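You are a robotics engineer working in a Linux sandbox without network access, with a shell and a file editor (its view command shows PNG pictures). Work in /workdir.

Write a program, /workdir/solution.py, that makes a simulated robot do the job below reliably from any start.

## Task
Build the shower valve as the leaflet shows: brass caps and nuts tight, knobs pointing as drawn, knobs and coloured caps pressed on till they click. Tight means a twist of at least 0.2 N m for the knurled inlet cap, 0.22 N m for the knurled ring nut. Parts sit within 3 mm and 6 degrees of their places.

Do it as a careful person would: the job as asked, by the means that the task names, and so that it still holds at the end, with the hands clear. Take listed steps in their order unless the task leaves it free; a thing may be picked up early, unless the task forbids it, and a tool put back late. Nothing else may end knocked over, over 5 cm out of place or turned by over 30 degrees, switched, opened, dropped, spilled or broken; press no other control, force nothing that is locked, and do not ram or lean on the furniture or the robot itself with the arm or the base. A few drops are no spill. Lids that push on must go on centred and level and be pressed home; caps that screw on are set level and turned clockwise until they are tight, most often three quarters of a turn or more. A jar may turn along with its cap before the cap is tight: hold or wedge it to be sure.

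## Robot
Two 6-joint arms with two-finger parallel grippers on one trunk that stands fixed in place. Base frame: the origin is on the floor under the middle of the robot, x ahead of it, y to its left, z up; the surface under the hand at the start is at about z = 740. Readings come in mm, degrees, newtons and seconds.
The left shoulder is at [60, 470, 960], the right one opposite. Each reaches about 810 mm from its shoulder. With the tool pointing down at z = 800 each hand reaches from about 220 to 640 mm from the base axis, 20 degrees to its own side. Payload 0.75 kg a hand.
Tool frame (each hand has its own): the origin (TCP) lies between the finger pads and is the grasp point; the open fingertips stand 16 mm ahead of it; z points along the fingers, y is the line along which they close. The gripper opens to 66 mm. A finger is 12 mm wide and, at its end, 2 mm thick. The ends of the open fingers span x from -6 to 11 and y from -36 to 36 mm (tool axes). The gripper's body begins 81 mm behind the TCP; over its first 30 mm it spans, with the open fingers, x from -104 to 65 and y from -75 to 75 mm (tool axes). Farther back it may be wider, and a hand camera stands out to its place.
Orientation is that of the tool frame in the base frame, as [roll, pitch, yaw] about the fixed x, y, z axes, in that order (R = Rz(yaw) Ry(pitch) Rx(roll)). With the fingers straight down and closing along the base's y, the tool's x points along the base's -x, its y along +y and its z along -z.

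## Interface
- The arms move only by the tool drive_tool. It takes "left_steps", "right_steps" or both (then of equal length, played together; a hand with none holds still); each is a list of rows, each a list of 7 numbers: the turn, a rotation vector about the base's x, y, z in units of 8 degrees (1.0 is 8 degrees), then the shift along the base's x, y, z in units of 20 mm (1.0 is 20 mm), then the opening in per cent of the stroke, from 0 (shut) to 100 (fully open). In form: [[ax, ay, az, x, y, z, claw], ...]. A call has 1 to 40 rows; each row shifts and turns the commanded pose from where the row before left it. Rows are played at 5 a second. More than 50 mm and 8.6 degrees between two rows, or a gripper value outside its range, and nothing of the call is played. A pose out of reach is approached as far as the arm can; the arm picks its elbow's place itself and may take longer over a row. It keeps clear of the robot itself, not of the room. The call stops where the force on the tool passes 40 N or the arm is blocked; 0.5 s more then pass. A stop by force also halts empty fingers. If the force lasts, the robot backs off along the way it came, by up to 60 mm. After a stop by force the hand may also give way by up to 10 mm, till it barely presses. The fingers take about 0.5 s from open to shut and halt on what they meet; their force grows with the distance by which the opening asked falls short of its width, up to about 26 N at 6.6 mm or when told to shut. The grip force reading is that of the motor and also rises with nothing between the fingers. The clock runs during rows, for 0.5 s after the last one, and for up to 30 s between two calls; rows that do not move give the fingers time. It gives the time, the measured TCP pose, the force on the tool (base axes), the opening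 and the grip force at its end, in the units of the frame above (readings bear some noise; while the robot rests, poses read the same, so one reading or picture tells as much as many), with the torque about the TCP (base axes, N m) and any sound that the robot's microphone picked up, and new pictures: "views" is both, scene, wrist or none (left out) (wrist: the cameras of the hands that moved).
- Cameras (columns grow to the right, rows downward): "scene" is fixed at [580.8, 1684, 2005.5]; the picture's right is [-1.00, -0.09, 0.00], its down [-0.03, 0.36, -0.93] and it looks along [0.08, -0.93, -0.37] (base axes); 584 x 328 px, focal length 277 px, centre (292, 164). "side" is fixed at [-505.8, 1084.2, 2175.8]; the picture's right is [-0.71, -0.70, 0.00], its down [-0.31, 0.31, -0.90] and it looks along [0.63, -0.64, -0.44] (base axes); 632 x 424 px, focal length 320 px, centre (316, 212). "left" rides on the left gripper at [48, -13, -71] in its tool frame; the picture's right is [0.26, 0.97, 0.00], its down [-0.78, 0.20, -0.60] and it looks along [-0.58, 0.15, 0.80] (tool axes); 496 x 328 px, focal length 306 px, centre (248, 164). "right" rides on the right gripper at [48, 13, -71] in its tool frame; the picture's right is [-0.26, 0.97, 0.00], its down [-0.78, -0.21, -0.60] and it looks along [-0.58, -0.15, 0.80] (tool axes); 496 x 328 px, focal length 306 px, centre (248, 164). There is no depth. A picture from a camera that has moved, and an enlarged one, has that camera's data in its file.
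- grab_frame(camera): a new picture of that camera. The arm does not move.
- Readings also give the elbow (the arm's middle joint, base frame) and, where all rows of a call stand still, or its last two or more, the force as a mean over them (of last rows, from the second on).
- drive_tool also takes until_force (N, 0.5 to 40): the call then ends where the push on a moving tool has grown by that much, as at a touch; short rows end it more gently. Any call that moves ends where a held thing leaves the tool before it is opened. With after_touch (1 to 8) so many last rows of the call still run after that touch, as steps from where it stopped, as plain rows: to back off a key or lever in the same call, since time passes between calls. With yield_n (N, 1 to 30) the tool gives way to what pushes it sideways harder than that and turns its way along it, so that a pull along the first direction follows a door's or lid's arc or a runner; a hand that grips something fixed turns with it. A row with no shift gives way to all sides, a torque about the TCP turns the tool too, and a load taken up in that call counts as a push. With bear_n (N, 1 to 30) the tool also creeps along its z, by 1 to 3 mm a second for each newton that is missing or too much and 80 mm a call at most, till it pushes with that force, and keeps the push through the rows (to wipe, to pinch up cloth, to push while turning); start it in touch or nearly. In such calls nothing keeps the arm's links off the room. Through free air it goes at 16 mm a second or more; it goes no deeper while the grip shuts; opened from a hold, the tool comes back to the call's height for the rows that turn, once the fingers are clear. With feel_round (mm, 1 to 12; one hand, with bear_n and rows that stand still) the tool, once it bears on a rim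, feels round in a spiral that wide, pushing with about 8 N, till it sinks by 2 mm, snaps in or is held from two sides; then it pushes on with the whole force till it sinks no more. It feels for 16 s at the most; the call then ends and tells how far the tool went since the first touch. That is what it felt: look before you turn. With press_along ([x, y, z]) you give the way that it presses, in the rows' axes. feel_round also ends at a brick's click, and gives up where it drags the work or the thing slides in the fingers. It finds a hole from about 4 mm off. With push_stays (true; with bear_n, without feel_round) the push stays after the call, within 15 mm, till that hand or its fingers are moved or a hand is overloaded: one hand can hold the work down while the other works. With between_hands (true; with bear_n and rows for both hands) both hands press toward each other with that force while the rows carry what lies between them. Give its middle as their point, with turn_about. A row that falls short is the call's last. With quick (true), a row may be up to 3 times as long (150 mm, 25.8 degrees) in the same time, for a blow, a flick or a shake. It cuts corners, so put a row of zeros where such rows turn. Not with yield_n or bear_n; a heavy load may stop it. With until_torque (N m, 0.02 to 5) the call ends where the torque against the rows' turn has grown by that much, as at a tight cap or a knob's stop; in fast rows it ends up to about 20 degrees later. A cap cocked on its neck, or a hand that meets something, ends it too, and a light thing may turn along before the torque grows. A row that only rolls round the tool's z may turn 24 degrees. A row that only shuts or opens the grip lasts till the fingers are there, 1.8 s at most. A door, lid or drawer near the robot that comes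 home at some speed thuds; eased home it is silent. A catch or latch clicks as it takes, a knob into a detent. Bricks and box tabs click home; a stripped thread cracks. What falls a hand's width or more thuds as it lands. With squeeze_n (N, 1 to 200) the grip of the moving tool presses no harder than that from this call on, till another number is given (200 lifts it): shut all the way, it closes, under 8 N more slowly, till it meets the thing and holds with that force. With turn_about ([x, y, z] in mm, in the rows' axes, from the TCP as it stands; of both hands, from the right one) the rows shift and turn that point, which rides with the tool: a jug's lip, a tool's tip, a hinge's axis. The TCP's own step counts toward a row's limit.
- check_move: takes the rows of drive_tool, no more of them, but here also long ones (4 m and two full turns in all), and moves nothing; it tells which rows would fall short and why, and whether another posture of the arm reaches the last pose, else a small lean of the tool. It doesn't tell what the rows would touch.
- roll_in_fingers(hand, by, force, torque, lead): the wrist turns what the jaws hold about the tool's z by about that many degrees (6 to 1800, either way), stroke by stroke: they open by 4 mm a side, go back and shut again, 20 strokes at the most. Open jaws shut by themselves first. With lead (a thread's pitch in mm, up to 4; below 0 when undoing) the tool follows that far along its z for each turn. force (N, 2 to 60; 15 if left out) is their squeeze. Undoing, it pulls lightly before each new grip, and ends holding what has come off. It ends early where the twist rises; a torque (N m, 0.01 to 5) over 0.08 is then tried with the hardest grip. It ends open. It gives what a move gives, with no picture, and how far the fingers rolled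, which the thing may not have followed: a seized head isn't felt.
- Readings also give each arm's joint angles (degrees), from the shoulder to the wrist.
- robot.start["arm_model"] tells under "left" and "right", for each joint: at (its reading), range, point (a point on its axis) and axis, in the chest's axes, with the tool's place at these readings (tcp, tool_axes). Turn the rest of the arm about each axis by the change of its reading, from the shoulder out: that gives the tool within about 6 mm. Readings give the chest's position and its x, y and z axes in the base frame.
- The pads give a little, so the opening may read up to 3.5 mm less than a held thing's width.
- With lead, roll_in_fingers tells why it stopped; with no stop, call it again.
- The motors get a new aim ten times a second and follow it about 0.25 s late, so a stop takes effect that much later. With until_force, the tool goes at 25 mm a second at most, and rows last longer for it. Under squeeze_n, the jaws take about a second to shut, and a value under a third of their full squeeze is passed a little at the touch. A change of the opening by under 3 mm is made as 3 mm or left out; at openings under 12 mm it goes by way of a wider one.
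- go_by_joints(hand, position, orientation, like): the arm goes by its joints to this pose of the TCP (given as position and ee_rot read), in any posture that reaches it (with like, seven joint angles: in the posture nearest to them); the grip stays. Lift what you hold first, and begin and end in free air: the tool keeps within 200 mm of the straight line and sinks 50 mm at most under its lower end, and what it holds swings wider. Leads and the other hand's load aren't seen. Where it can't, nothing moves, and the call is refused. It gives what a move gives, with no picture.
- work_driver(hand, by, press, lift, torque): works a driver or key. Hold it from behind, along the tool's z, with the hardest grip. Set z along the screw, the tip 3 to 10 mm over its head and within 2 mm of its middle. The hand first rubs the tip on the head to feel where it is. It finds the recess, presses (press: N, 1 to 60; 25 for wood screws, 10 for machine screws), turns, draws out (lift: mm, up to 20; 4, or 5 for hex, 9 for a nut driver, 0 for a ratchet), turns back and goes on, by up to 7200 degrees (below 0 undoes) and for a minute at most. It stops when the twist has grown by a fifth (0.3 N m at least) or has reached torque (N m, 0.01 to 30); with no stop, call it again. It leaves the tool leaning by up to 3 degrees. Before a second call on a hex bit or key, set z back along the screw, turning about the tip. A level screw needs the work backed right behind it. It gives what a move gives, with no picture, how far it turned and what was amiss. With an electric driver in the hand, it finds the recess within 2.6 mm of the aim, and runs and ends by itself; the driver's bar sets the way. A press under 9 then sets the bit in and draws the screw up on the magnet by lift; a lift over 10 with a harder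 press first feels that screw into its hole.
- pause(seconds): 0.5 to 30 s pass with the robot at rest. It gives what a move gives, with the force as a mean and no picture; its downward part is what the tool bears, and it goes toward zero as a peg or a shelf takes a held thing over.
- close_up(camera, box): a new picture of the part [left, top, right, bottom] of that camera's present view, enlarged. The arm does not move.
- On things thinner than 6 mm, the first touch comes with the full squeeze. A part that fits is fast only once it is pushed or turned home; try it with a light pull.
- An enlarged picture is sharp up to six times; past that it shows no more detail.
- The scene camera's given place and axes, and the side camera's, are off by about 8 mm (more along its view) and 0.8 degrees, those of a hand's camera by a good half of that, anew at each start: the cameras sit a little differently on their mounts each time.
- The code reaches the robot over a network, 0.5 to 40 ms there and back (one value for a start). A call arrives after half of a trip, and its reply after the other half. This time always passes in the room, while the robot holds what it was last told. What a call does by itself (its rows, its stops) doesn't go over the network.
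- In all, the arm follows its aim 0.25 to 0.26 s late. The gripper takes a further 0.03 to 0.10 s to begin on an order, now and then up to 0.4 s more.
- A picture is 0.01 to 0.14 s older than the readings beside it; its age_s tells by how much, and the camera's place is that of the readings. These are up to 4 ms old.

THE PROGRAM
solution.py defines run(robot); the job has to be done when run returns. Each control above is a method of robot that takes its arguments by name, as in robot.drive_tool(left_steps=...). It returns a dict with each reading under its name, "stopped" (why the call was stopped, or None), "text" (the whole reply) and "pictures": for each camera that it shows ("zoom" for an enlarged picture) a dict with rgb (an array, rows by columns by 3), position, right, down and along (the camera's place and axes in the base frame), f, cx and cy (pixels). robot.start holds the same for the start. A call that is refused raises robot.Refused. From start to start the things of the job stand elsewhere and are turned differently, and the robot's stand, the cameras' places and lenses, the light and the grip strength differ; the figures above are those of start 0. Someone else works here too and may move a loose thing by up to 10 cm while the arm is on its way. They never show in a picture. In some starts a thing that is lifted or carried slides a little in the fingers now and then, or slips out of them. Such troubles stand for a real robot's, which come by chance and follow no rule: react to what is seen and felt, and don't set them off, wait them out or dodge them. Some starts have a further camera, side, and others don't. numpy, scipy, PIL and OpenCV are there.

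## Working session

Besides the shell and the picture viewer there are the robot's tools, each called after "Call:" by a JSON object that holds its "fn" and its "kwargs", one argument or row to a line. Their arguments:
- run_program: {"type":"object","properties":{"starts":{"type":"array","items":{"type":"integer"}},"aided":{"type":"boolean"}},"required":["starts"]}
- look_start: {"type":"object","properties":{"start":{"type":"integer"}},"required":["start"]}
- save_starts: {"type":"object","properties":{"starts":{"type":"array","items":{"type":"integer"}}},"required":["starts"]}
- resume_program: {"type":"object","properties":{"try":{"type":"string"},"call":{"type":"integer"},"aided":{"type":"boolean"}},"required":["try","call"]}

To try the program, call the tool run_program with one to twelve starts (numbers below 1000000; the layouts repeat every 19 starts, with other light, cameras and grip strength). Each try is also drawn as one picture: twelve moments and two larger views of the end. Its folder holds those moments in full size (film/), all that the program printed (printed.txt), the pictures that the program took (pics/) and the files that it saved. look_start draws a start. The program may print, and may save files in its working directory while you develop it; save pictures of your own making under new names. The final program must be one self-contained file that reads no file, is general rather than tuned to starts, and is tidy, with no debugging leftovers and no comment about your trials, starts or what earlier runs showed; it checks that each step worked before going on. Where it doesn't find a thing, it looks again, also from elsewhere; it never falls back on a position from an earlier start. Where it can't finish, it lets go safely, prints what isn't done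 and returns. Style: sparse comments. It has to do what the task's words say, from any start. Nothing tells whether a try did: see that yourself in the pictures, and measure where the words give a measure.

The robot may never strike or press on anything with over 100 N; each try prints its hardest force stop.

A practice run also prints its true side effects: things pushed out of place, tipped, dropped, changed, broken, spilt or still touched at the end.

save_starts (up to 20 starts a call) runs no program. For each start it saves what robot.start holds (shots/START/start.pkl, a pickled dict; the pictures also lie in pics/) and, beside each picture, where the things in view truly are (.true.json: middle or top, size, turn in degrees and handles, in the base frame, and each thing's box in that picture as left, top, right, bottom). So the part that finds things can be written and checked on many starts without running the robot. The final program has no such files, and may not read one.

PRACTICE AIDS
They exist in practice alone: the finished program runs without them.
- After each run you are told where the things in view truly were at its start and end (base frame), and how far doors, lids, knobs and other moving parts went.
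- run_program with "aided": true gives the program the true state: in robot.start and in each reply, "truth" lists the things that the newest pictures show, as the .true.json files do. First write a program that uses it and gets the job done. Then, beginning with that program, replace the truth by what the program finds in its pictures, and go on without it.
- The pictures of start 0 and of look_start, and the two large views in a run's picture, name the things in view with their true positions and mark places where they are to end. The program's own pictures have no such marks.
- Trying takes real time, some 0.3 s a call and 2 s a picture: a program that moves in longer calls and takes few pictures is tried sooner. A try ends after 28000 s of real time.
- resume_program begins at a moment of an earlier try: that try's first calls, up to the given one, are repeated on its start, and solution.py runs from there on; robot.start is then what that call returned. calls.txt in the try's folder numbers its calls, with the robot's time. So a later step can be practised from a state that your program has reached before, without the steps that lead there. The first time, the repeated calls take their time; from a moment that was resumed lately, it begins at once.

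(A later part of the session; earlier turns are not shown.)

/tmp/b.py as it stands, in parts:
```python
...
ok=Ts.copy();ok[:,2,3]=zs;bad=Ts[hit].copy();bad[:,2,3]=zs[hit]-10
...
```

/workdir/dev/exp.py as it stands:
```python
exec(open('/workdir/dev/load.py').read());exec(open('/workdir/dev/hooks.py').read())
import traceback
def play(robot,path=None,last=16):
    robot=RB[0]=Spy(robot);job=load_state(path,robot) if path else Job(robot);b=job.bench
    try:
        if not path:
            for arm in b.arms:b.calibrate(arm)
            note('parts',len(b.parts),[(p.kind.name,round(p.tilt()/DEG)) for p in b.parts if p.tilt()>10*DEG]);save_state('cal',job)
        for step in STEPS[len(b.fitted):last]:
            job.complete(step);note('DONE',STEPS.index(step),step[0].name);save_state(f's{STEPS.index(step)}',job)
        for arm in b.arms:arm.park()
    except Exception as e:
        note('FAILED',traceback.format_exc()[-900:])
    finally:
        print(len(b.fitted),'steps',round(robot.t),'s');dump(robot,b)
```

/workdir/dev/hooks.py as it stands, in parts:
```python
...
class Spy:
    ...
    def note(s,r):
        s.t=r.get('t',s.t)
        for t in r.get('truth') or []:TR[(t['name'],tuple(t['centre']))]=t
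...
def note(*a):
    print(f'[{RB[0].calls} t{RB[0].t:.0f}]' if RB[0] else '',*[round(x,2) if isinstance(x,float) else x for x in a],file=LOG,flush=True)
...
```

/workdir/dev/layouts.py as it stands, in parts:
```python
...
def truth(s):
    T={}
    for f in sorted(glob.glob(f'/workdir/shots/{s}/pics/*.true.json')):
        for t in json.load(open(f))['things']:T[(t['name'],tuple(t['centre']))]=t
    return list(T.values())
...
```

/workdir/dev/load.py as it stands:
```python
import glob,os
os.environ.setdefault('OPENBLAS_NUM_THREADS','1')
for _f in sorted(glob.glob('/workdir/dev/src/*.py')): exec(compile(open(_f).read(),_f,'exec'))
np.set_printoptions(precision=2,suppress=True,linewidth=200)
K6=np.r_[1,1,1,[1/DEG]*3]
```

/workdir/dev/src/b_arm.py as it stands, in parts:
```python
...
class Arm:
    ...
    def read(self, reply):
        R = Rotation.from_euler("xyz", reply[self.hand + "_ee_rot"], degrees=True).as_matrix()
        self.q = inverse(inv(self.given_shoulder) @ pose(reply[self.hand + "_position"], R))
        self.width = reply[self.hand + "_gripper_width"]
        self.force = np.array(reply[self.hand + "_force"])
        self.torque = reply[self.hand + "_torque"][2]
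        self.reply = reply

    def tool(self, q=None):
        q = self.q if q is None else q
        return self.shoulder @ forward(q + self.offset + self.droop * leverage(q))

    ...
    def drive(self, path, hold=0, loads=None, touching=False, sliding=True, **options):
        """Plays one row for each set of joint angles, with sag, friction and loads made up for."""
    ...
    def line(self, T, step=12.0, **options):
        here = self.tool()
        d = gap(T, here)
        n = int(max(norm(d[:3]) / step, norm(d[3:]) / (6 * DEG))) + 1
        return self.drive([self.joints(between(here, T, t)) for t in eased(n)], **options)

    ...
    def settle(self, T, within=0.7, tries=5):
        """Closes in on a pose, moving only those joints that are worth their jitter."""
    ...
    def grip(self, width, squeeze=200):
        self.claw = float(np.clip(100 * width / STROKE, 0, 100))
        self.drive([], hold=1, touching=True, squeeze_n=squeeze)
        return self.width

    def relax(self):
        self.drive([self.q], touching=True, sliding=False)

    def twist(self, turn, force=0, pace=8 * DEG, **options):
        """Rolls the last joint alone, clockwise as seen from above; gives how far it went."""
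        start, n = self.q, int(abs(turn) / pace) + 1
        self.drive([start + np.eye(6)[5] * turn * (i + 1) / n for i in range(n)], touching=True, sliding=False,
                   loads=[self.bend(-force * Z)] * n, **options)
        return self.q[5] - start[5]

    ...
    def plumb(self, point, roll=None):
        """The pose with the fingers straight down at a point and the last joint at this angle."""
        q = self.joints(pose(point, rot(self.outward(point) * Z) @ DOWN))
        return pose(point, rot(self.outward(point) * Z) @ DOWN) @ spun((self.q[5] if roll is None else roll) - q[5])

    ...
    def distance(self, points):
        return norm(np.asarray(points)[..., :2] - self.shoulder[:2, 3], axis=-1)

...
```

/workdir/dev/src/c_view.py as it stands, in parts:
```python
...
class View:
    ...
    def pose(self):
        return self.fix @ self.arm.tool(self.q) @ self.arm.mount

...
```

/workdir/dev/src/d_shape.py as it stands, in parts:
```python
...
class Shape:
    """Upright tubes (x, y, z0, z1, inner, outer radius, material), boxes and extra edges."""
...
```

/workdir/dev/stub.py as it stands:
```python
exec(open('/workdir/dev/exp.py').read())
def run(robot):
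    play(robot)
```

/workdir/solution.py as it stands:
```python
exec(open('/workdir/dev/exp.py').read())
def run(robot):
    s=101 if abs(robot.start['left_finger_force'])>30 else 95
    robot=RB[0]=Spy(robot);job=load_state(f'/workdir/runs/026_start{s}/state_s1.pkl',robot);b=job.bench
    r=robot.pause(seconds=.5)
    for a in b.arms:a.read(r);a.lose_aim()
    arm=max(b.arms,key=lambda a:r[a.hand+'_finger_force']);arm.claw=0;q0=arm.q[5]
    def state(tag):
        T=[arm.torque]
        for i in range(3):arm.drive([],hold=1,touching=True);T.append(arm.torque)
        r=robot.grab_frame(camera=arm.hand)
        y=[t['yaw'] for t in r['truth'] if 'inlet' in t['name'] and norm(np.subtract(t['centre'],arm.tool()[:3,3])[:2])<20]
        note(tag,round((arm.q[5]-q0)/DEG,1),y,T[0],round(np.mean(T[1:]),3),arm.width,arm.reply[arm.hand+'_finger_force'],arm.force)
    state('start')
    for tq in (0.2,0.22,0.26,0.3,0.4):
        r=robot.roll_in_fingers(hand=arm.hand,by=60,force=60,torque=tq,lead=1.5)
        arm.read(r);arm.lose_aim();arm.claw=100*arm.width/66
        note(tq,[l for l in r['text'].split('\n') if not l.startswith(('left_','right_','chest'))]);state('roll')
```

Call:
{"fn": "resume_program", "kwargs": {
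  "try": "026_start95",
  "call": 373,
  "aided": true
}}

```text
start 95: the program ran to its end; ended at 622 s after 30 calls; force stops 0; side effects: sv cap1 is still touched; picture: runs/030_start95/film.png
truly, at the start (base frame, mm): shower valve body middle [539.0, 18.0, 770.0], turned -92.0 degrees; check valve insert middle [612.0, 268.0, 760.0], turned -109.0 degrees; chrome sleeve middle [545.0, -147.0, 768.0], turned -163.0 degrees; chrome sleeve middle [495.0, -403.0, 770.0], turned -62.0 degrees; thermostat cartridge middle [494.0, 434.0, 780.0], turned -14.0 degrees; flow cartridge middle [569.0, 376.0, 780.0], turned -69.0 degrees; stop ring middle [586.0, 438.0, 753.0], turned 95.0 degrees; cover plate middle [573.0, -285.0, 760.0], turned -90.0 degrees; knurled inlet cap middle [627.0, 192.0, 754.0], turned -141.0 degrees; knurled inlet cap middle [551.0, 187.0, 756.0], turned 146.0 degrees; knurled ring nut middle [463.0, 189.0, 753.0], turned -31.0 degrees; knurled ring nut middle [375.0, 443.0, 756.0], turned 85.0 degrees; temperature knob middle [500.0, -255.0, 764.0], turned -99.0 degrees; lever knob middle [386.0, -305.0, 764.0], turned -125.0 degrees; valve parts board middle [480.0, 325.0, 744.0], turned -90.0 degrees; valve trim board middle [483.0, -285.0, 748.0], turned -90.0 degrees
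truly, at the end (base frame, mm): shower valve body middle [391.0, 58.0, 770.0], turned -97.0 degrees; chrome sleeve middle [545.0, -147.0, 768.0], turned -163.0 degrees; check valve insert middle [374.0, -42.0, 779.0], turned 56.0 degrees; chrome sleeve middle [495.0, -403.0, 770.0], turned -62.0 degrees; thermostat cartridge middle [494.0, 434.0, 780.0], turned -14.0 degrees; flow cartridge middle [569.0, 376.0, 780.0], turned -69.0 degrees; cover plate middle [573.0, -285.0, 760.0], turned -90.0 degrees; knurled inlet cap middle [627.0, 192.0, 754.0], turned -141.0 degrees; knurled inlet cap middle [399.0, 160.0, 782.0], turned 142.0 degrees; knurled ring nut middle [460.0, 194.0, 754.0], turned -36.0 degrees; knurled ring nut middle [375.0, 443.0, 756.0], turned 85.0 degrees; temperature knob middle [500.0, -255.0, 764.0], turned -99.0 degrees; lever knob middle [386.0, -305.0, 764.0], turned -125.0 degrees; valve parts board middle [480.0, 325.0, 744.0], turned -90.0 degrees; valve trim board middle [483.0, -285.0, 748.0], turned -90.0 degrees; green plug middle [674.0, 357.0, 754.0], turned -90.0 degrees
```

```bash
cd /workdir/dev; ./lg 030_start95 zzz 400
```

```text
322 start 0.0 [151] -0.06 -0.04 26.3 24.7 [0.7 0.4 0.3]
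323 STOP roll_in_fingers the twist at the wrist rose to the torque asked for
323 0.2 ['t: 561.3', 'head pan, tilt: [10.2, 58.2]', 'fingers rolled: 0.0', 'strokes: 2', 'stopped: the twist at the wrist rose to the torque asked for']
327 roll 7.7 [144] -0.02 -0.01 61.4 0.0 [-1.2 0.7 -0.2]
328 STOP roll_in_fingers the twist at the wrist rose to the torque asked for
328 0.22 ['t: 575.7', 'head pan, tilt: [10.2, 58.2]', 'fingers rolled: 0.0', 'strokes: 2', 'stopped: the twist at the wrist rose to the torque asked for']
332 roll 11.3 [143] -0.03 -0.03 41.3 0.1 [-1.3 0.9 -0.5]
333 STOP roll_in_fingers the twist at the wrist rose to the torque asked for
333 0.26 ['t: 591.5', 'head pan, tilt: [10.2, 58.2]', 'fingers rolled: 16.0', 'strokes: 2', 'stopped: the twist at the wrist rose to the torque asked for']
337 roll 30.8 [142] -0.06 -0.03 41.1 0.0 [-1.3 1. 0.1]
338 STOP roll_in_fingers the grip shut on nothing
338 0.3 ['t: 616.0', 'head pan, tilt: [10.2, 58.2]', 'fingers rolled: 17.0', 'strokes: 1', 'stopped: the grip shut on nothing']
342 roll 2.0 [] 0.0 0.02 0.0 19.7 [1.6 -0.2 1.2]
343 STOP roll_in_fingers the jaws are shut, and hold nothing
343 0.4 ['t: 620.2', 'head pan, tilt: [10.2, 58.2]', 'fingers rolled: 0.0', 'strokes: 0', 'stopped: the jaws are shut, and hold nothing']
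347 roll 2.0 [] 0.01 0.02 0.0 20.3 [0.9 0.5 0.6]
```

```bash
cd /workdir/dev; python - <<'E'
s=open('/workdir/solution.py').read()
s=s[:s.index("    def state")]+'''    def truth():
        r=robot.grab_frame(camera=arm.hand)
        return [(t['yaw'],t['centre'][:2]) for t in r['truth'] if 'body' in t['name'] or 'inlet' in t['name'] and norm(np.subtract(t['centre'],arm.tool()[:3,3])[:2])<20]
    P=arm.tool()[:3,3].copy();arm.relax();arm.grip(36)
    for k,(dz,dx) in enumerate(((0,0),(0,0),(-6,0),(-6,0),(5,0),(5,0),(0,3),(0,3),(-6,3),(-6,3),(0,0),(-6,0))):
        T=arm.plumb(P+dz*Z,(-100+k*7)*DEG)@pose((-dx,0,0))
        arm.line(T,4);arm.settle(T,.8,3);w=arm.grip(0);log=[];peak=0
        for i in range(14):
            arm.twist(3.5*DEG,hold=2);R=[arm.torque]
            for j in range(2):arm.drive([],hold=1,touching=True);R.append(arm.torque)
            m=np.mean(R);peak=max(peak,m);log.append(round(100*m))
            if m<peak-.07 and peak>.17:break
        note(dz,dx,w,arm.width,log,truth());arm.relax();arm.grip(36)
'''
open('/workdir/solution.py','w').write(s)
E
```

```text
(no output)
```

Call:
{"fn": "resume_program", "kwargs": {
  "try": "026_start95",
  "call": 373,
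  "aided": true
}}

```text
start 95: the program crashed; ended at 625 s after 98 calls; force stops 0; side effects: none; picture: runs/031_start95/film.png
truly, at the start (base frame, mm): shower valve body middle [539.0, 18.0, 770.0], turned -92.0 degrees; check valve insert middle [612.0, 268.0, 760.0], turned -109.0 degrees; chrome sleeve middle [545.0, -147.0, 768.0], turned -163.0 degrees; chrome sleeve middle [495.0, -403.0, 770.0], turned -62.0 degrees; thermostat cartridge middle [494.0, 434.0, 780.0], turned -14.0 degrees; flow cartridge middle [569.0, 376.0, 780.0], turned -69.0 degrees; stop ring middle [586.0, 438.0, 753.0], turned 95.0 degrees; cover plate middle [573.0, -285.0, 760.0], turned -90.0 degrees; knurled inlet cap middle [627.0, 192.0, 754.0], turned -141.0 degrees; knurled inlet cap middle [551.0, 187.0, 756.0], turned 146.0 degrees; knurled ring nut middle [463.0, 189.0, 753.0], turned -31.0 degrees; knurled ring nut middle [375.0, 443.0, 756.0], turned 85.0 degrees; temperature knob middle [500.0, -255.0, 764.0], turned -99.0 degrees; lever knob middle [386.0, -305.0, 764.0], turned -125.0 degrees; valve parts board middle [480.0, 325.0, 744.0], turned -90.0 degrees; valve trim board middle [483.0, -285.0, 748.0], turned -90.0 degrees
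truly, at the end (base frame, mm): shower valve body middle [394.0, 58.0, 770.0], turned -99.0 degrees; chrome sleeve middle [545.0, -147.0, 768.0], turned -163.0 degrees; check valve insert middle [374.0, -41.0, 779.0], turned 54.0 degrees; chrome sleeve middle [495.0, -403.0, 770.0], turned -62.0 degrees; thermostat cartridge middle [494.0, 434.0, 780.0], turned -14.0 degrees; flow cartridge middle [569.0, 376.0, 780.0], turned -69.0 degrees; cover plate middle [573.0, -285.0, 760.0], turned -90.0 degrees; knurled inlet cap middle [627.0, 192.0, 754.0], turned -141.0 degrees; knurled inlet cap middle [404.0, 160.0, 782.0], turned 148.0 degrees; knurled ring nut middle [460.0, 194.0, 754.0], turned -35.0 degrees; knurled ring nut middle [375.0, 443.0, 756.0], turned 85.0 degrees; temperature knob middle [500.0, -255.0, 764.0], turned -99.0 degrees; lever knob middle [386.0, -305.0, 764.0], turned -125.0 degrees; valve parts board middle [480.0, 325.0, 744.0], turned -90.0 degrees; valve trim board middle [483.0, -285.0, 748.0], turned -90.0 degrees; green plug middle [674.0, 357.0, 754.0], turned -90.0 degrees
Traceback (most recent call last):
  File "solution.py", line 16, in run
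    arm.twist(3.5*DEG,hold=2);R=[arm.torque]
    ~~~~~~~~~^^^^^^^^^^^^^^^^
  File "/workdir/dev/src/b_arm.py", line 163, in twist
    self.drive([start + np.eye(6)[5] * turn * (i + 1) / n for i in range(n)], touching=True, sliding=False,
    ~~~~~~~~~~^^^^^^^^^^^^^^^^^^^^^^^^^^^^^^^^^^^^^^^^^^^^^^^^^^^^^^^^^^^^^^^^^^^^^^^^^^^^^^^^^^^^^^^^^^^^^
  File "/workdir/dev/src/b_arm.py", line 103, in drive
    raise Trouble("a part slipped out of the fingers")
<run_path>.Trouble: a part slipped out of the fingers
```

```bash
cd /workdir/dev; ./lg 031_start95 zzz 400
```

```text
368 0 0 27.3 28.1 [13, 11, 10, 15, 11, 13, 13, 15, 13, 13, 14, 15, 14, 13] [(-99, [395, 58]), (148, [407, 160])]
415 STOP drive_tool stopped in row 3 (left hand): the held thing left the tool; the commanded pose is now the measured one
```

```bash
cd /workdir/dev; sed -i 's|        arm.line(T,4);arm.settle|        arm.twist((-100+k*7)*DEG-arm.q[5]);arm.line(T,4);arm.settle|' ../solution.py
```

```text
(no output)
```

Call:
{"fn": "resume_program", "kwargs": {
  "try": "026_start95",
  "call": 373,
  "aided": true
}}

```text
start 95: the program ran to its end; ended at 831 s after 344 calls; force stops 0; side effects: none; picture: runs/032_start95/film.png
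truly, at the start (base frame, mm): shower valve body middle [539.0, 18.0, 770.0], turned -92.0 degrees; check valve insert middle [612.0, 268.0, 760.0], turned -109.0 degrees; chrome sleeve middle [545.0, -147.0, 768.0], turned -163.0 degrees; chrome sleeve middle [495.0, -403.0, 770.0], turned -62.0 degrees; thermostat cartridge middle [494.0, 434.0, 780.0], turned -14.0 degrees; flow cartridge middle [569.0, 376.0, 780.0], turned -69.0 degrees; stop ring middle [586.0, 438.0, 753.0], turned 95.0 degrees; cover plate middle [573.0, -285.0, 760.0], turned -90.0 degrees; knurled inlet cap middle [627.0, 192.0, 754.0], turned -141.0 degrees; knurled inlet cap middle [551.0, 187.0, 756.0], turned 146.0 degrees; knurled ring nut middle [463.0, 189.0, 753.0], turned -31.0 degrees; knurled ring nut middle [375.0, 443.0, 756.0], turned 85.0 degrees; temperature knob middle [500.0, -255.0, 764.0], turned -99.0 degrees; lever knob middle [386.0, -305.0, 764.0], turned -125.0 degrees; valve parts board middle [480.0, 325.0, 744.0], turned -90.0 degrees; valve trim board middle [483.0, -285.0, 748.0], turned -90.0 degrees
truly, at the end (base frame, mm): shower valve body middle [395.0, 60.0, 770.0], turned -99.0 degrees; chrome sleeve middle [545.0, -147.0, 768.0], turned -163.0 degrees; check valve insert middle [374.0, -40.0, 779.0], turned 54.0 degrees; chrome sleeve middle [495.0, -403.0, 770.0], turned -62.0 degrees; thermostat cartridge middle [494.0, 434.0, 780.0], turned -14.0 degrees; flow cartridge middle [569.0, 376.0, 780.0], turned -69.0 degrees; cover plate middle [573.0, -285.0, 760.0], turned -90.0 degrees; knurled inlet cap middle [627.0, 192.0, 754.0], turned -141.0 degrees; knurled inlet cap middle [406.0, 161.0, 782.0], turned 119.0 degrees; knurled ring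 nut middle [460.0, 194.0, 754.0], turned -35.0 degrees; knurled ring nut middle [375.0, 443.0, 756.0], turned 85.0 degrees; temperature knob middle [500.0, -255.0, 764.0], turned -99.0 degrees; lever knob middle [386.0, -305.0, 764.0], turned -125.0 degrees; valve parts board middle [480.0, 325.0, 744.0], turned -90.0 degrees; valve trim board middle [483.0, -285.0, 748.0], turned -90.0 degrees; green plug middle [674.0, 357.0, 754.0], turned -90.0 degrees
```

```bash
cd /workdir/dev; ./lg 032_start95 zzz 400
```

```text
363 0 0 26.8 26.8 [10, 14, 13, 17, 17, 16, 21, 20, 23, 22, 16, 13] [(-100, [396, 58]), (135, [408, 160])]
408 0 0 26.5 26.8 [19, 22, 26, 20, 27, 30, 31, 30, 30, 26, 26, 15] [(-99, [396, 59]), (127, [408, 160])]
442 -6 0 26.5 26.8 [18, 29, 30, 30, 29, 28, 29, 25, 12] [(-99, [396, 59]), (125, [408, 160])]
472 -6 0 26.5 27.0 [33, 34, 34, 28, 28, 28, 21] [(-99, [396, 59]), (122, [408, 160])]
490 5 0 26.5 27.0 [29, 27, 22, 21] [(-99, [395, 59]), (123, [407, 160])]
507 5 0 27.0 26.8 [23, 16, 14] [(-99, [395, 59]), (123, [407, 160])]
541 0 3 26.8 27.0 [10, 5, 16, 27, 35, 35, 29, 30, 26] [(-99, [395, 59]), (121, [407, 160])]
577 0 3 26.5 26.8 [21, 24, 38, 39, 36, 34, 37, 36, 31] [(-99, [395, 59]), (120, [406, 161])]
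592 -6 3 26.3 26.5 [42, 38, 33] [(-99, [395, 59]), (119, [406, 161])]
613 -6 3 26.8 27.0 [27, 21, 20, 17] [(-99, [395, 59]), (119, [406, 161])]
629 0 0 27.0 26.8 [19, 15, 10] [(-99, [395, 59]), (119, [406, 161])]
659 -6 0 26.8 26.8 [7, 13, 20, 30, 35, 37, 30, 23] [(-99, [395, 60]), (119, [406, 161])]
```

```bash
cd /workdir/dev; cp stub.py ../solution.py; ./lg 026_start95 "body|pre|inspect|follow|effort|HEARD" 170 | sed -n '/DONE 0/,/DONE 1/p'; ./lg 026_start97 "body|pre|inspect|follow|effort|HEARD" 200 | sed -n '/DONE 3/,/DONE 5/p'
```

```text
134 DONE 0 check valve
138 plan check valve 0.01 1.16 10.0
146 grip 13.0 [-0.71 0.13 -0.31 0.01 0.04 -0.03] [-0.6 -0.9 0.9]
149 held [-0.05 -0.07 -0.62 -0.2 -0.74 -0.] 0.49 13.0
152 held [-0.5 0.15 0.29 -0.37 -0.46 0.] 0.38 13.0
159 insert [1.4 -1.1 46.9]F-0/1 [0.4 0.1 41.]F1/4 [-0.2 0.5 37.9]F5/4 W [-0.4 0.6 36.6]F5/7 p2 [-0.4 0.2 35.4]F8/7 p2 [-0.3 0.1 35.2]F9/10 p4 [0.1 -0.2 34.1]F11/5 
164 MEASURE check valve [101.89 -0.11 34.01] 0.51 89.95 0.34 [0.63 0.89 0.55 0.77] [(375, -42, 786, 53, 1, 774.0)]
180 MEASURE check valve [101.24 -0.38 30.51] 5.11 89.8 0.31 [0.67 0.82 0.53 0.74] [(374, -41, 783, 53, 10, 769.0)]
197 MEASURE check valve [102.25 0.04 30.43] 6.66 89.88 0.42 [0.64 0.88 0.58 0.85] [(374, -41, 782, 53, 9, 769.0)]
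213 MEASURE check valve [102. 0.34 30.02] 6.76 89.77 0.43 [0.69 0.85 0.56 0.87] [(374, -41, 782, 53, 9, 769.0)]
213 TROUBLE the check valve is not home
222 MEASURE check valve [101.48 -0.21 29.89] 5.05 -0.44 0.33 [0.61 0.8 0.51 0.83] [(374, -41, 782, 53, 9, 769.0)]
226 plan check valve 9.4 1.56 10.0
232 grip 18.7 [-0.25 0.01 -0.34 0.23 -0.07 0.49] [-2.9 5.6 10.5]
234 TROUBLE the grip on the check valve failed
243 MEASURE check valve [101.29 -0.15 29.83] 4.96 -0.28 0.34 [0.66 0.78 0.53 0.82] [(374, -41, 782, 53, 9, 769.0)]
258 MEASURE check valve [101.78 0.43 29.39] 6.38 -0.5 0.44 [0.71 0.87 0.6 0.87] [(374, -41, 781, 53, 8, 768.0)]
275 MEASURE check valve [101.96 0.48 28.68] 6.28 -0.55 0.44 [0.73 0.88 0.56 0.88] [(374, -41, 781, 53, 7, 767.0)]
292 MEASURE check valve [101.97 0.42 27.67] 5.48 -0.49 0.42 [0.74 0.86 0.63 0.9] [(374, -41, 780, 53, 7, 766.0)]
292 TROUBLE the check valve is not home
301 MEASURE check valve [101.35 -0.07 27.65] 3.62 -0.28 0.4 [0.68 0.82 0.5 0.89] [(374, -41, 780, 53, 7, 766.0)]
317 MEASURE check valve [101.96 0.38 27.44] 4.63 -0.24 0.39 [0.71 0.86 0.54 0.88] [(374, -41, 779, 53, 7, 766.0)]
317 DONE 1 check valve
428 DONE 3 inlet cap
435 plan thermostat cartridge 0.01 0.82 0.0
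441 grip 23.8 [0.36 -0.26 1.02 -0.26 0.13 -0.36] [-1.9 1.2 1.3]
445 held [0.17 0.03 0.19 -0.18 0.89 0.01] 0.4 23.8
448 held [0.25 0.24 -0.22 -0.3 0.7 0.05] 0.44 23.8
460 insert [0.5 1.8 65.7]F-0/1 [0.4 0.5 62.2]F0/2 [0.1 -0.2 57.2]F0/1 p2 [-0.1 -0.9 47.2]F8/2 p2 [1.2 -0.1 43.4]F12/5 p4 [0.8 0.1 41.6]F18/2 p7 p10 [0.8 0.1 41.5]F18/1 p13 [0.8 -0. 40.2]F17/0 p13 [0.5
465 MEASURE thermostat cartridge [-38.57 -0.52 36.71] 0.54 5.16 0.46 [0.58 0.74 0.55 0.54] [(314, 112, 810, -84, 0, 777.0)]
465 TROUBLE the thermostat cartridge does not sit right
474 MEASURE thermostat cartridge [-38.4 0.22 36.79] 0.4 1.35 0.48 [0.46 0.63 0.54 0.6] [(314, 112, 810, -84, 0, 777.0)]
488 MEASURE thermostat cartridge [-38.3 0.11 34.52] 0.16 1.46 0.47 [0.39 0.7 0.61 0.6] [(314, 112, 808, -85, 0, 775.0)]
488 DONE 4 thermostat cartridge
494 plan flow cartridge 0.02 0.0 0.0
499 grip 28.5 [0.15 0.16 -0.85 -0.09 -0.08 0.15] [0.7 -0.5 6.1]
501 TROUBLE the grip on the flow cartridge failed
510 MEASURE flow cartridge [37.69 -0.27 25.16] 1.01 0.56 0.12 [-0.59 0.23 -0.98 0.16] []
516 plan flow cartridge 0.0 0.0 0.0
522 grip 23.4 [-0.02 -0.31 -0.48 -0.02 -0.05 -0.15] [1.7 0. 4.6]
525 held [-0.32 -0.06 -0. -0.13 -0.34 -0.22] 0.47 23.4
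528 held [-0.34 0.29 -0.19 -0.39 -0.29 -0.23] 0.41 23.4
536 insert [1.6 1.7 66.1]F1/1 [0.8 1.3 62.4]F0/1 [1. 0.2 56.7]F2/1 p2 [0.3 -0.2 46.7]F7/1 p2 [1.2 0.6 42.3]F13/4 p4 [1. 0.5 40.4]F14/1 p7 [0.7 0.4 38.2]F13/2 p10 [0.6 -0.1 35.8]F13/2 
541 MEASURE flow cartridge [37.55 -0.31 35.39] 1.0 -0.54 0.46 [0.75 0.65 0.74 0.72] [(314, 35, 809, -90, 1, 776.0)]
556 MEASURE flow cartridge [37.73 0.08 34.25] 0.54 -0.67 0.45 [0.75 0.63 0.75 0.74] [(314, 35, 808, -91, 0, 775.0)]
556 DONE 5 flow cartridge
```

```bash
cd /workdir/dev; cat > /tmp/a.py <<'E'
import pickle,sys
L=pickle.load(open(f'/workdir/runs/{sys.argv[1]}/log.pkl','rb'))
a,b=int(sys.argv[2]),int(sys.argv[3])
for c,m in L['moves']:
    if a<=c<=b: print(c,*[v for k,v in m.items() if any(w in k for w in('position','ee_rot','t_force'))])
E
python /tmp/a.py 026_start95 167 176; for s in 95 96 97 98 99 100 101 102; do grep "MEASURE check" ../runs/026_start$s/log.txt | grep -v "\[\]$" | sed 's/.*\[(//;s/)\]//' | awk -F', ' '{printf "%s/%s ", $6,$5}'; echo; done; python - <<'E'
import pickle
for s in (95,96,97,98,99):
    L=pickle.load(open(f'/workdir/runs/026_start{s}/log.pkl','rb'))
    print([(t['foot_top_z'][0],t['tilt']) for t in L['truth'] if 'check' in t['name']][-3:])
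E
```

```text
167 [377.5, -36.3, 823.7] [-178.7, 13.9, 126.6] [3.6, -6.4, -1.0]
168 [378.4, -34.2, 818.8] [-179.0, 13.4, 126.5] [-2.6, 4.6, 0.6]
169 [379.1, -36.7, 816.8] [-179.0, 13.8, 126.4] [-1.6, 2.0, 0.9]
170 [378.9, -37.5, 815.3] [-178.8, 14.1, 126.6] [0.0, 1.0, 10.3]
171 [377.3, -35.9, 813.1] [-178.7, 13.8, 126.6] [-3.0, 1.5, 14.5]
172 [376.6, -34.4, 812.1] [-178.8, 13.3, 126.6] [-1.1, 1.7, 24.6]
173 [376.9, -34.0, 812.0] [-178.8, 13.4, 126.6] [1.0, 0.5, 23.1]
174 [377.6, -33.4, 811.7] [-178.9, 13.3, 126.7] [0.6, 0.3, 22.4]
175 [377.8, -33.2, 811.6] [-178.9, 13.3, 126.6] [4.3, -4.6, 31.7]
176 [377.6, -33.6, 811.3] [-178.7, 13.3, 126.7] [-0.8, 1.0, 0.4]
774.0/2 766.0/1 774.0/1 769.0/10 769.0/9 769.0/9 769.0/9 769.0/9 768.0/8 767.0/7 766.0/7 766.0/7 766.0/7 
774.0/1 766.0/1 772.0/1 766.0/5 
773.0/2 766.0/2 774.0/1 766.0/1 
774.0/1 766.0/3 773.0/2 769.0/9 766.0/6 766.0/6 
774.0/0 766.0/0 774.0/1 766.0/3 
773.0/1 766.0/3 775.0/1 766.0/0 
774.0/2 766.0/0 775.0/1 766.0/1 
774.0/1 766.0/0 
[(766.0, 0), (766.0, 0), (766.0, 0)]
[(766.0, 0), (766.0, 0), (766.0, 0)]
[(766.0, 2), (766.0, 0), (766.0, 1)]
[(766.0, 6), (766.0, 0), (766.0, 0)]
[(766.0, 0), (766.0, 0), (766.0, 3)]
```

```bash
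cd /workdir/dev; for s in 95 96 97 98 99 101; do ./lg 026_start$s zzz 600 | grep -A12 -E "plan (therm|flow)" | grep -E "insert" | sed 's/\[[-0-9.]* [-0-9.]* /[/g;s/\/[0-9]*//g' | cut -c1-200; python - <<E
import pickle
L=pickle.load(open(f'/workdir/runs/026_start$s/log.pkl','rb'))
last={}
for t in L['truth']:last[t['name']]=t
b=last['shower valve body']['yaw']
print($s,[(k[:6],(t['yaw']-b+180)%360-180,t['tilt']) for k,t in last.items() if any(w in k for w in('cartr','knob','plate'))])
E
done; ./lg 026_start97 zzz 200 | sed -n '/DONE 3/,/DONE 4/p' | grep -E "inspect|pre "
```

```text
565 insert [64.6]F0 [62.7]F1 [56.6]F2 p2 [46.9]F7 p2 [43.1]F9 p4 [41.9]F16 p7 [41.8]F15 p10 [38.1]F13 
619 insert [63.3]F1 [60.]F-0 [57.4]F1 [57.]F1 p2 [46.3]F7 p2 [45.2]F13 p4 [41.8]F13 p7 [41.8]F16 p10 [41.7]F19 p13 [41.5]F21 p13 [41.3]F19 p13 [41.2]F20 spin6 [39.8]F20 spin-6 [37.5]F15 
95 [('thermo', 0.0, 0), ('flow c', -3.0, 0), ('cover ', 0.0, 0), ('temper', 1.0, 0), ('lever ', -1.0, 0)]
448 insert [65.1]F-1 [61.9]F-1 [56.7]F1 p2 [46.9]F3 p2 [44.9]F12 p4 [42.5]F15 p7 [41.5]F17 p10 [41.3]F18 p13 [40.2]F17 p13 [39.1]F17 p13 [37.2]F16 
496 insert [64.8]F-1 [63.4]F-1 [54.6]F-1 p2 [46.4]F7 p2 [44.2]F11 p4 [41.3]F19 p7 [41.4]F17 p10 [38.9]F16 p13 [38.8]F18 p13 [38.8]F18 p13 [36.]F16 
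96 [('thermo', 0.0, 0), ('flow c', 0.0, 0), ('cover ', 0.0, 0), ('temper', 1.0, 0), ('lever ', 0.0, 0)]
460 insert [65.7]F-0 [62.2]F0 [57.2]F0 p2 [47.2]F8 p2 [43.4]F12 p4 [41.6]F18 p7 p10 [41.5]F18 p13 [40.2]F17 p13 [39.4]F17 p13 [39.3]F17 spin6 [37.1]F14 
536 insert [66.1]F1 [62.4]F0 [56.7]F2 p2 [46.7]F7 p2 [42.3]F13 p4 [40.4]F14 p7 [38.2]F13 p10 [35.8]F13 
97 [('thermo', 5.0, 0), ('flow c', -1.0, 0), ('cover ', 0.0, 0), ('temper', -2.0, 0), ('lever ', 1.0, 0)]
431 insert [65.6]F1 [61.6]F1 [56.2]F-0 p2 [46.9]F7 p2 [42.9]F12 p4 [41.2]F12 p7 [38.6]F12 p10 [35.5]F10 
485 insert [67.3]F-1 [58.7]F-0 [57.7]F1 [57.]F2 p2 [47.]F8 p2 [45.2]F13 p4 [41.8]F14 p7 [41.8]F15 p10 [40.4]F19 p13 [38.4]F18 p13 [38.3]F16 p13 [38.4]F17 
98 [('thermo', 1.0, 0), ('flow c', 0.0, 0), ('cover ', 1.0, 0), ('temper', 0.0, 0), ('lever ', 2.0, 0)]
498 insert [65.]F-1 [62.7]F-1 [58.]F4 [54.]F-0 p2 [45.6]F5 p2 [42.2]F11 p4 [39.5]F10 p7 [37.]F9 
547 insert [64.4]F-1 [61.7]F1 [57.1]F2 p2 [46.9]F8 p2 [44.4]F11 p4 [42.7]F16 p7 [42.4]F17 p10 [39.6]F15 p13 [39.3]F18 p13 [39.3]F17 p13 [39.2]F20 spin6 [38.3]F14 
99 [('thermo', 0.0, 0), ('flow c', 3.0, 0), ('cover ', 0.0, 0), ('temper', 1.0, 0), ('lever ', 1.0, 0)]
460 insert [63.]F1 [61.8]F-1 [57.6]F1 [57.4]F3 W [54.2]F1 p2 [45.7]F5 p2 [42.4]F10 p4 [40.5]F9 p7 [36.]F10 
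101 [('thermo', 0.0, 0), ('flow c', 142.0, 107), ('cover ', 0.0, 0), ('temper', 0.0, 0), ('lever ', 12.0, 0)]
435 inspect thermostat cartridge [384.44 304.17 780.07] 0.01 0.64 [(380, 303, 780, 103, 0, 748.0)]
437 pre thermostat cartridge [0.74 0.59 0.2 0.99 -0.47 0.72] 0.53 0.67
```

```bash
cd /workdir/dev; sed -i '/^def room/,$d' /tmp/b.py; cat >> /tmp/b.py <<'E'
for R in (70,90,100,110):
  for HULL in (np.array([(x,s*y,z) for x,y,z in ((0,36,6),(0,60,-46),(0,52,-90),(-86,30,-108),(52,15,-88),(0,40,-200)) for s in (1,-1)]),
               np.array([(x,s*y,z) for x,y,z in ((0,36,6),(0,60,-46),(0,62,-90),(-90,34,-108),(54,20,-85),(-60,30,-150),(0,40,-200)) for s in (1,-1)])):
    S=Shape([(60,470,830,1050,0,R,DARK)],[((-200,-640,600),(178,640,832),DARK)],spacing=200)
    f=lambda T:S.distance(HULL@T[:,:3,:3].transpose(0,2,1)+T[:,None,:3,3]).min(1)
    print(R,len(HULL),'bad: largest room',np.sort(f(bad))[-8:].round(),'ok: room pct',np.percentile(f(ok[hit]),(5,25,50,75)).round(),'free',np.sort(f(ok[~hit]))[:6].round())
E
python /tmp/b.py
```

```text
70 12 bad: largest room [19. 20. 21. 21. 23. 24. 27. 31.] ok: room pct [ 2.  5.  8. 12.] free [ 2.  3.  5.  6.  9. 12.]
70 14 bad: largest room [17. 19. 20. 21. 21. 23. 24. 26.] ok: room pct [ 1.  4.  8. 12.] free [-3. -2.  5.  6.  8.  9.]
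90 12 bad: largest room [14. 14. 16. 16. 16. 21. 21. 23.] ok: room pct [ 1.  5.  8. 11.] free [ 2.  3.  5.  6.  9. 12.]
90 14 bad: largest room [13. 14. 14. 16. 16. 21. 21. 23.] ok: room pct [-0.  4.  7. 11.] free [-3. -2.  5.  6.  8.  9.]
100 12 bad: largest room [14. 14. 16. 16. 16. 16. 20. 21.] ok: room pct [-2.  4.  7. 11.] free [ 2.  3.  5.  6.  9. 12.]
100 14 bad: largest room [13. 14. 14. 16. 16. 16. 20. 21.] ok: room pct [-4.  3.  7. 11.] free [-3. -2.  5.  6.  8.  9.]
110 12 bad: largest room [13. 13. 14. 14. 16. 16. 16. 20.] ok: room pct [-10.   4.   7.  11.] free [ 2.  3.  5.  6.  9. 12.]
110 14 bad: largest room [13. 13. 13. 13. 14. 14. 16. 16.] ok: room pct [-13.   3.   7.  10.] free [-3. -2.  5.  6.  8.  9.]
```

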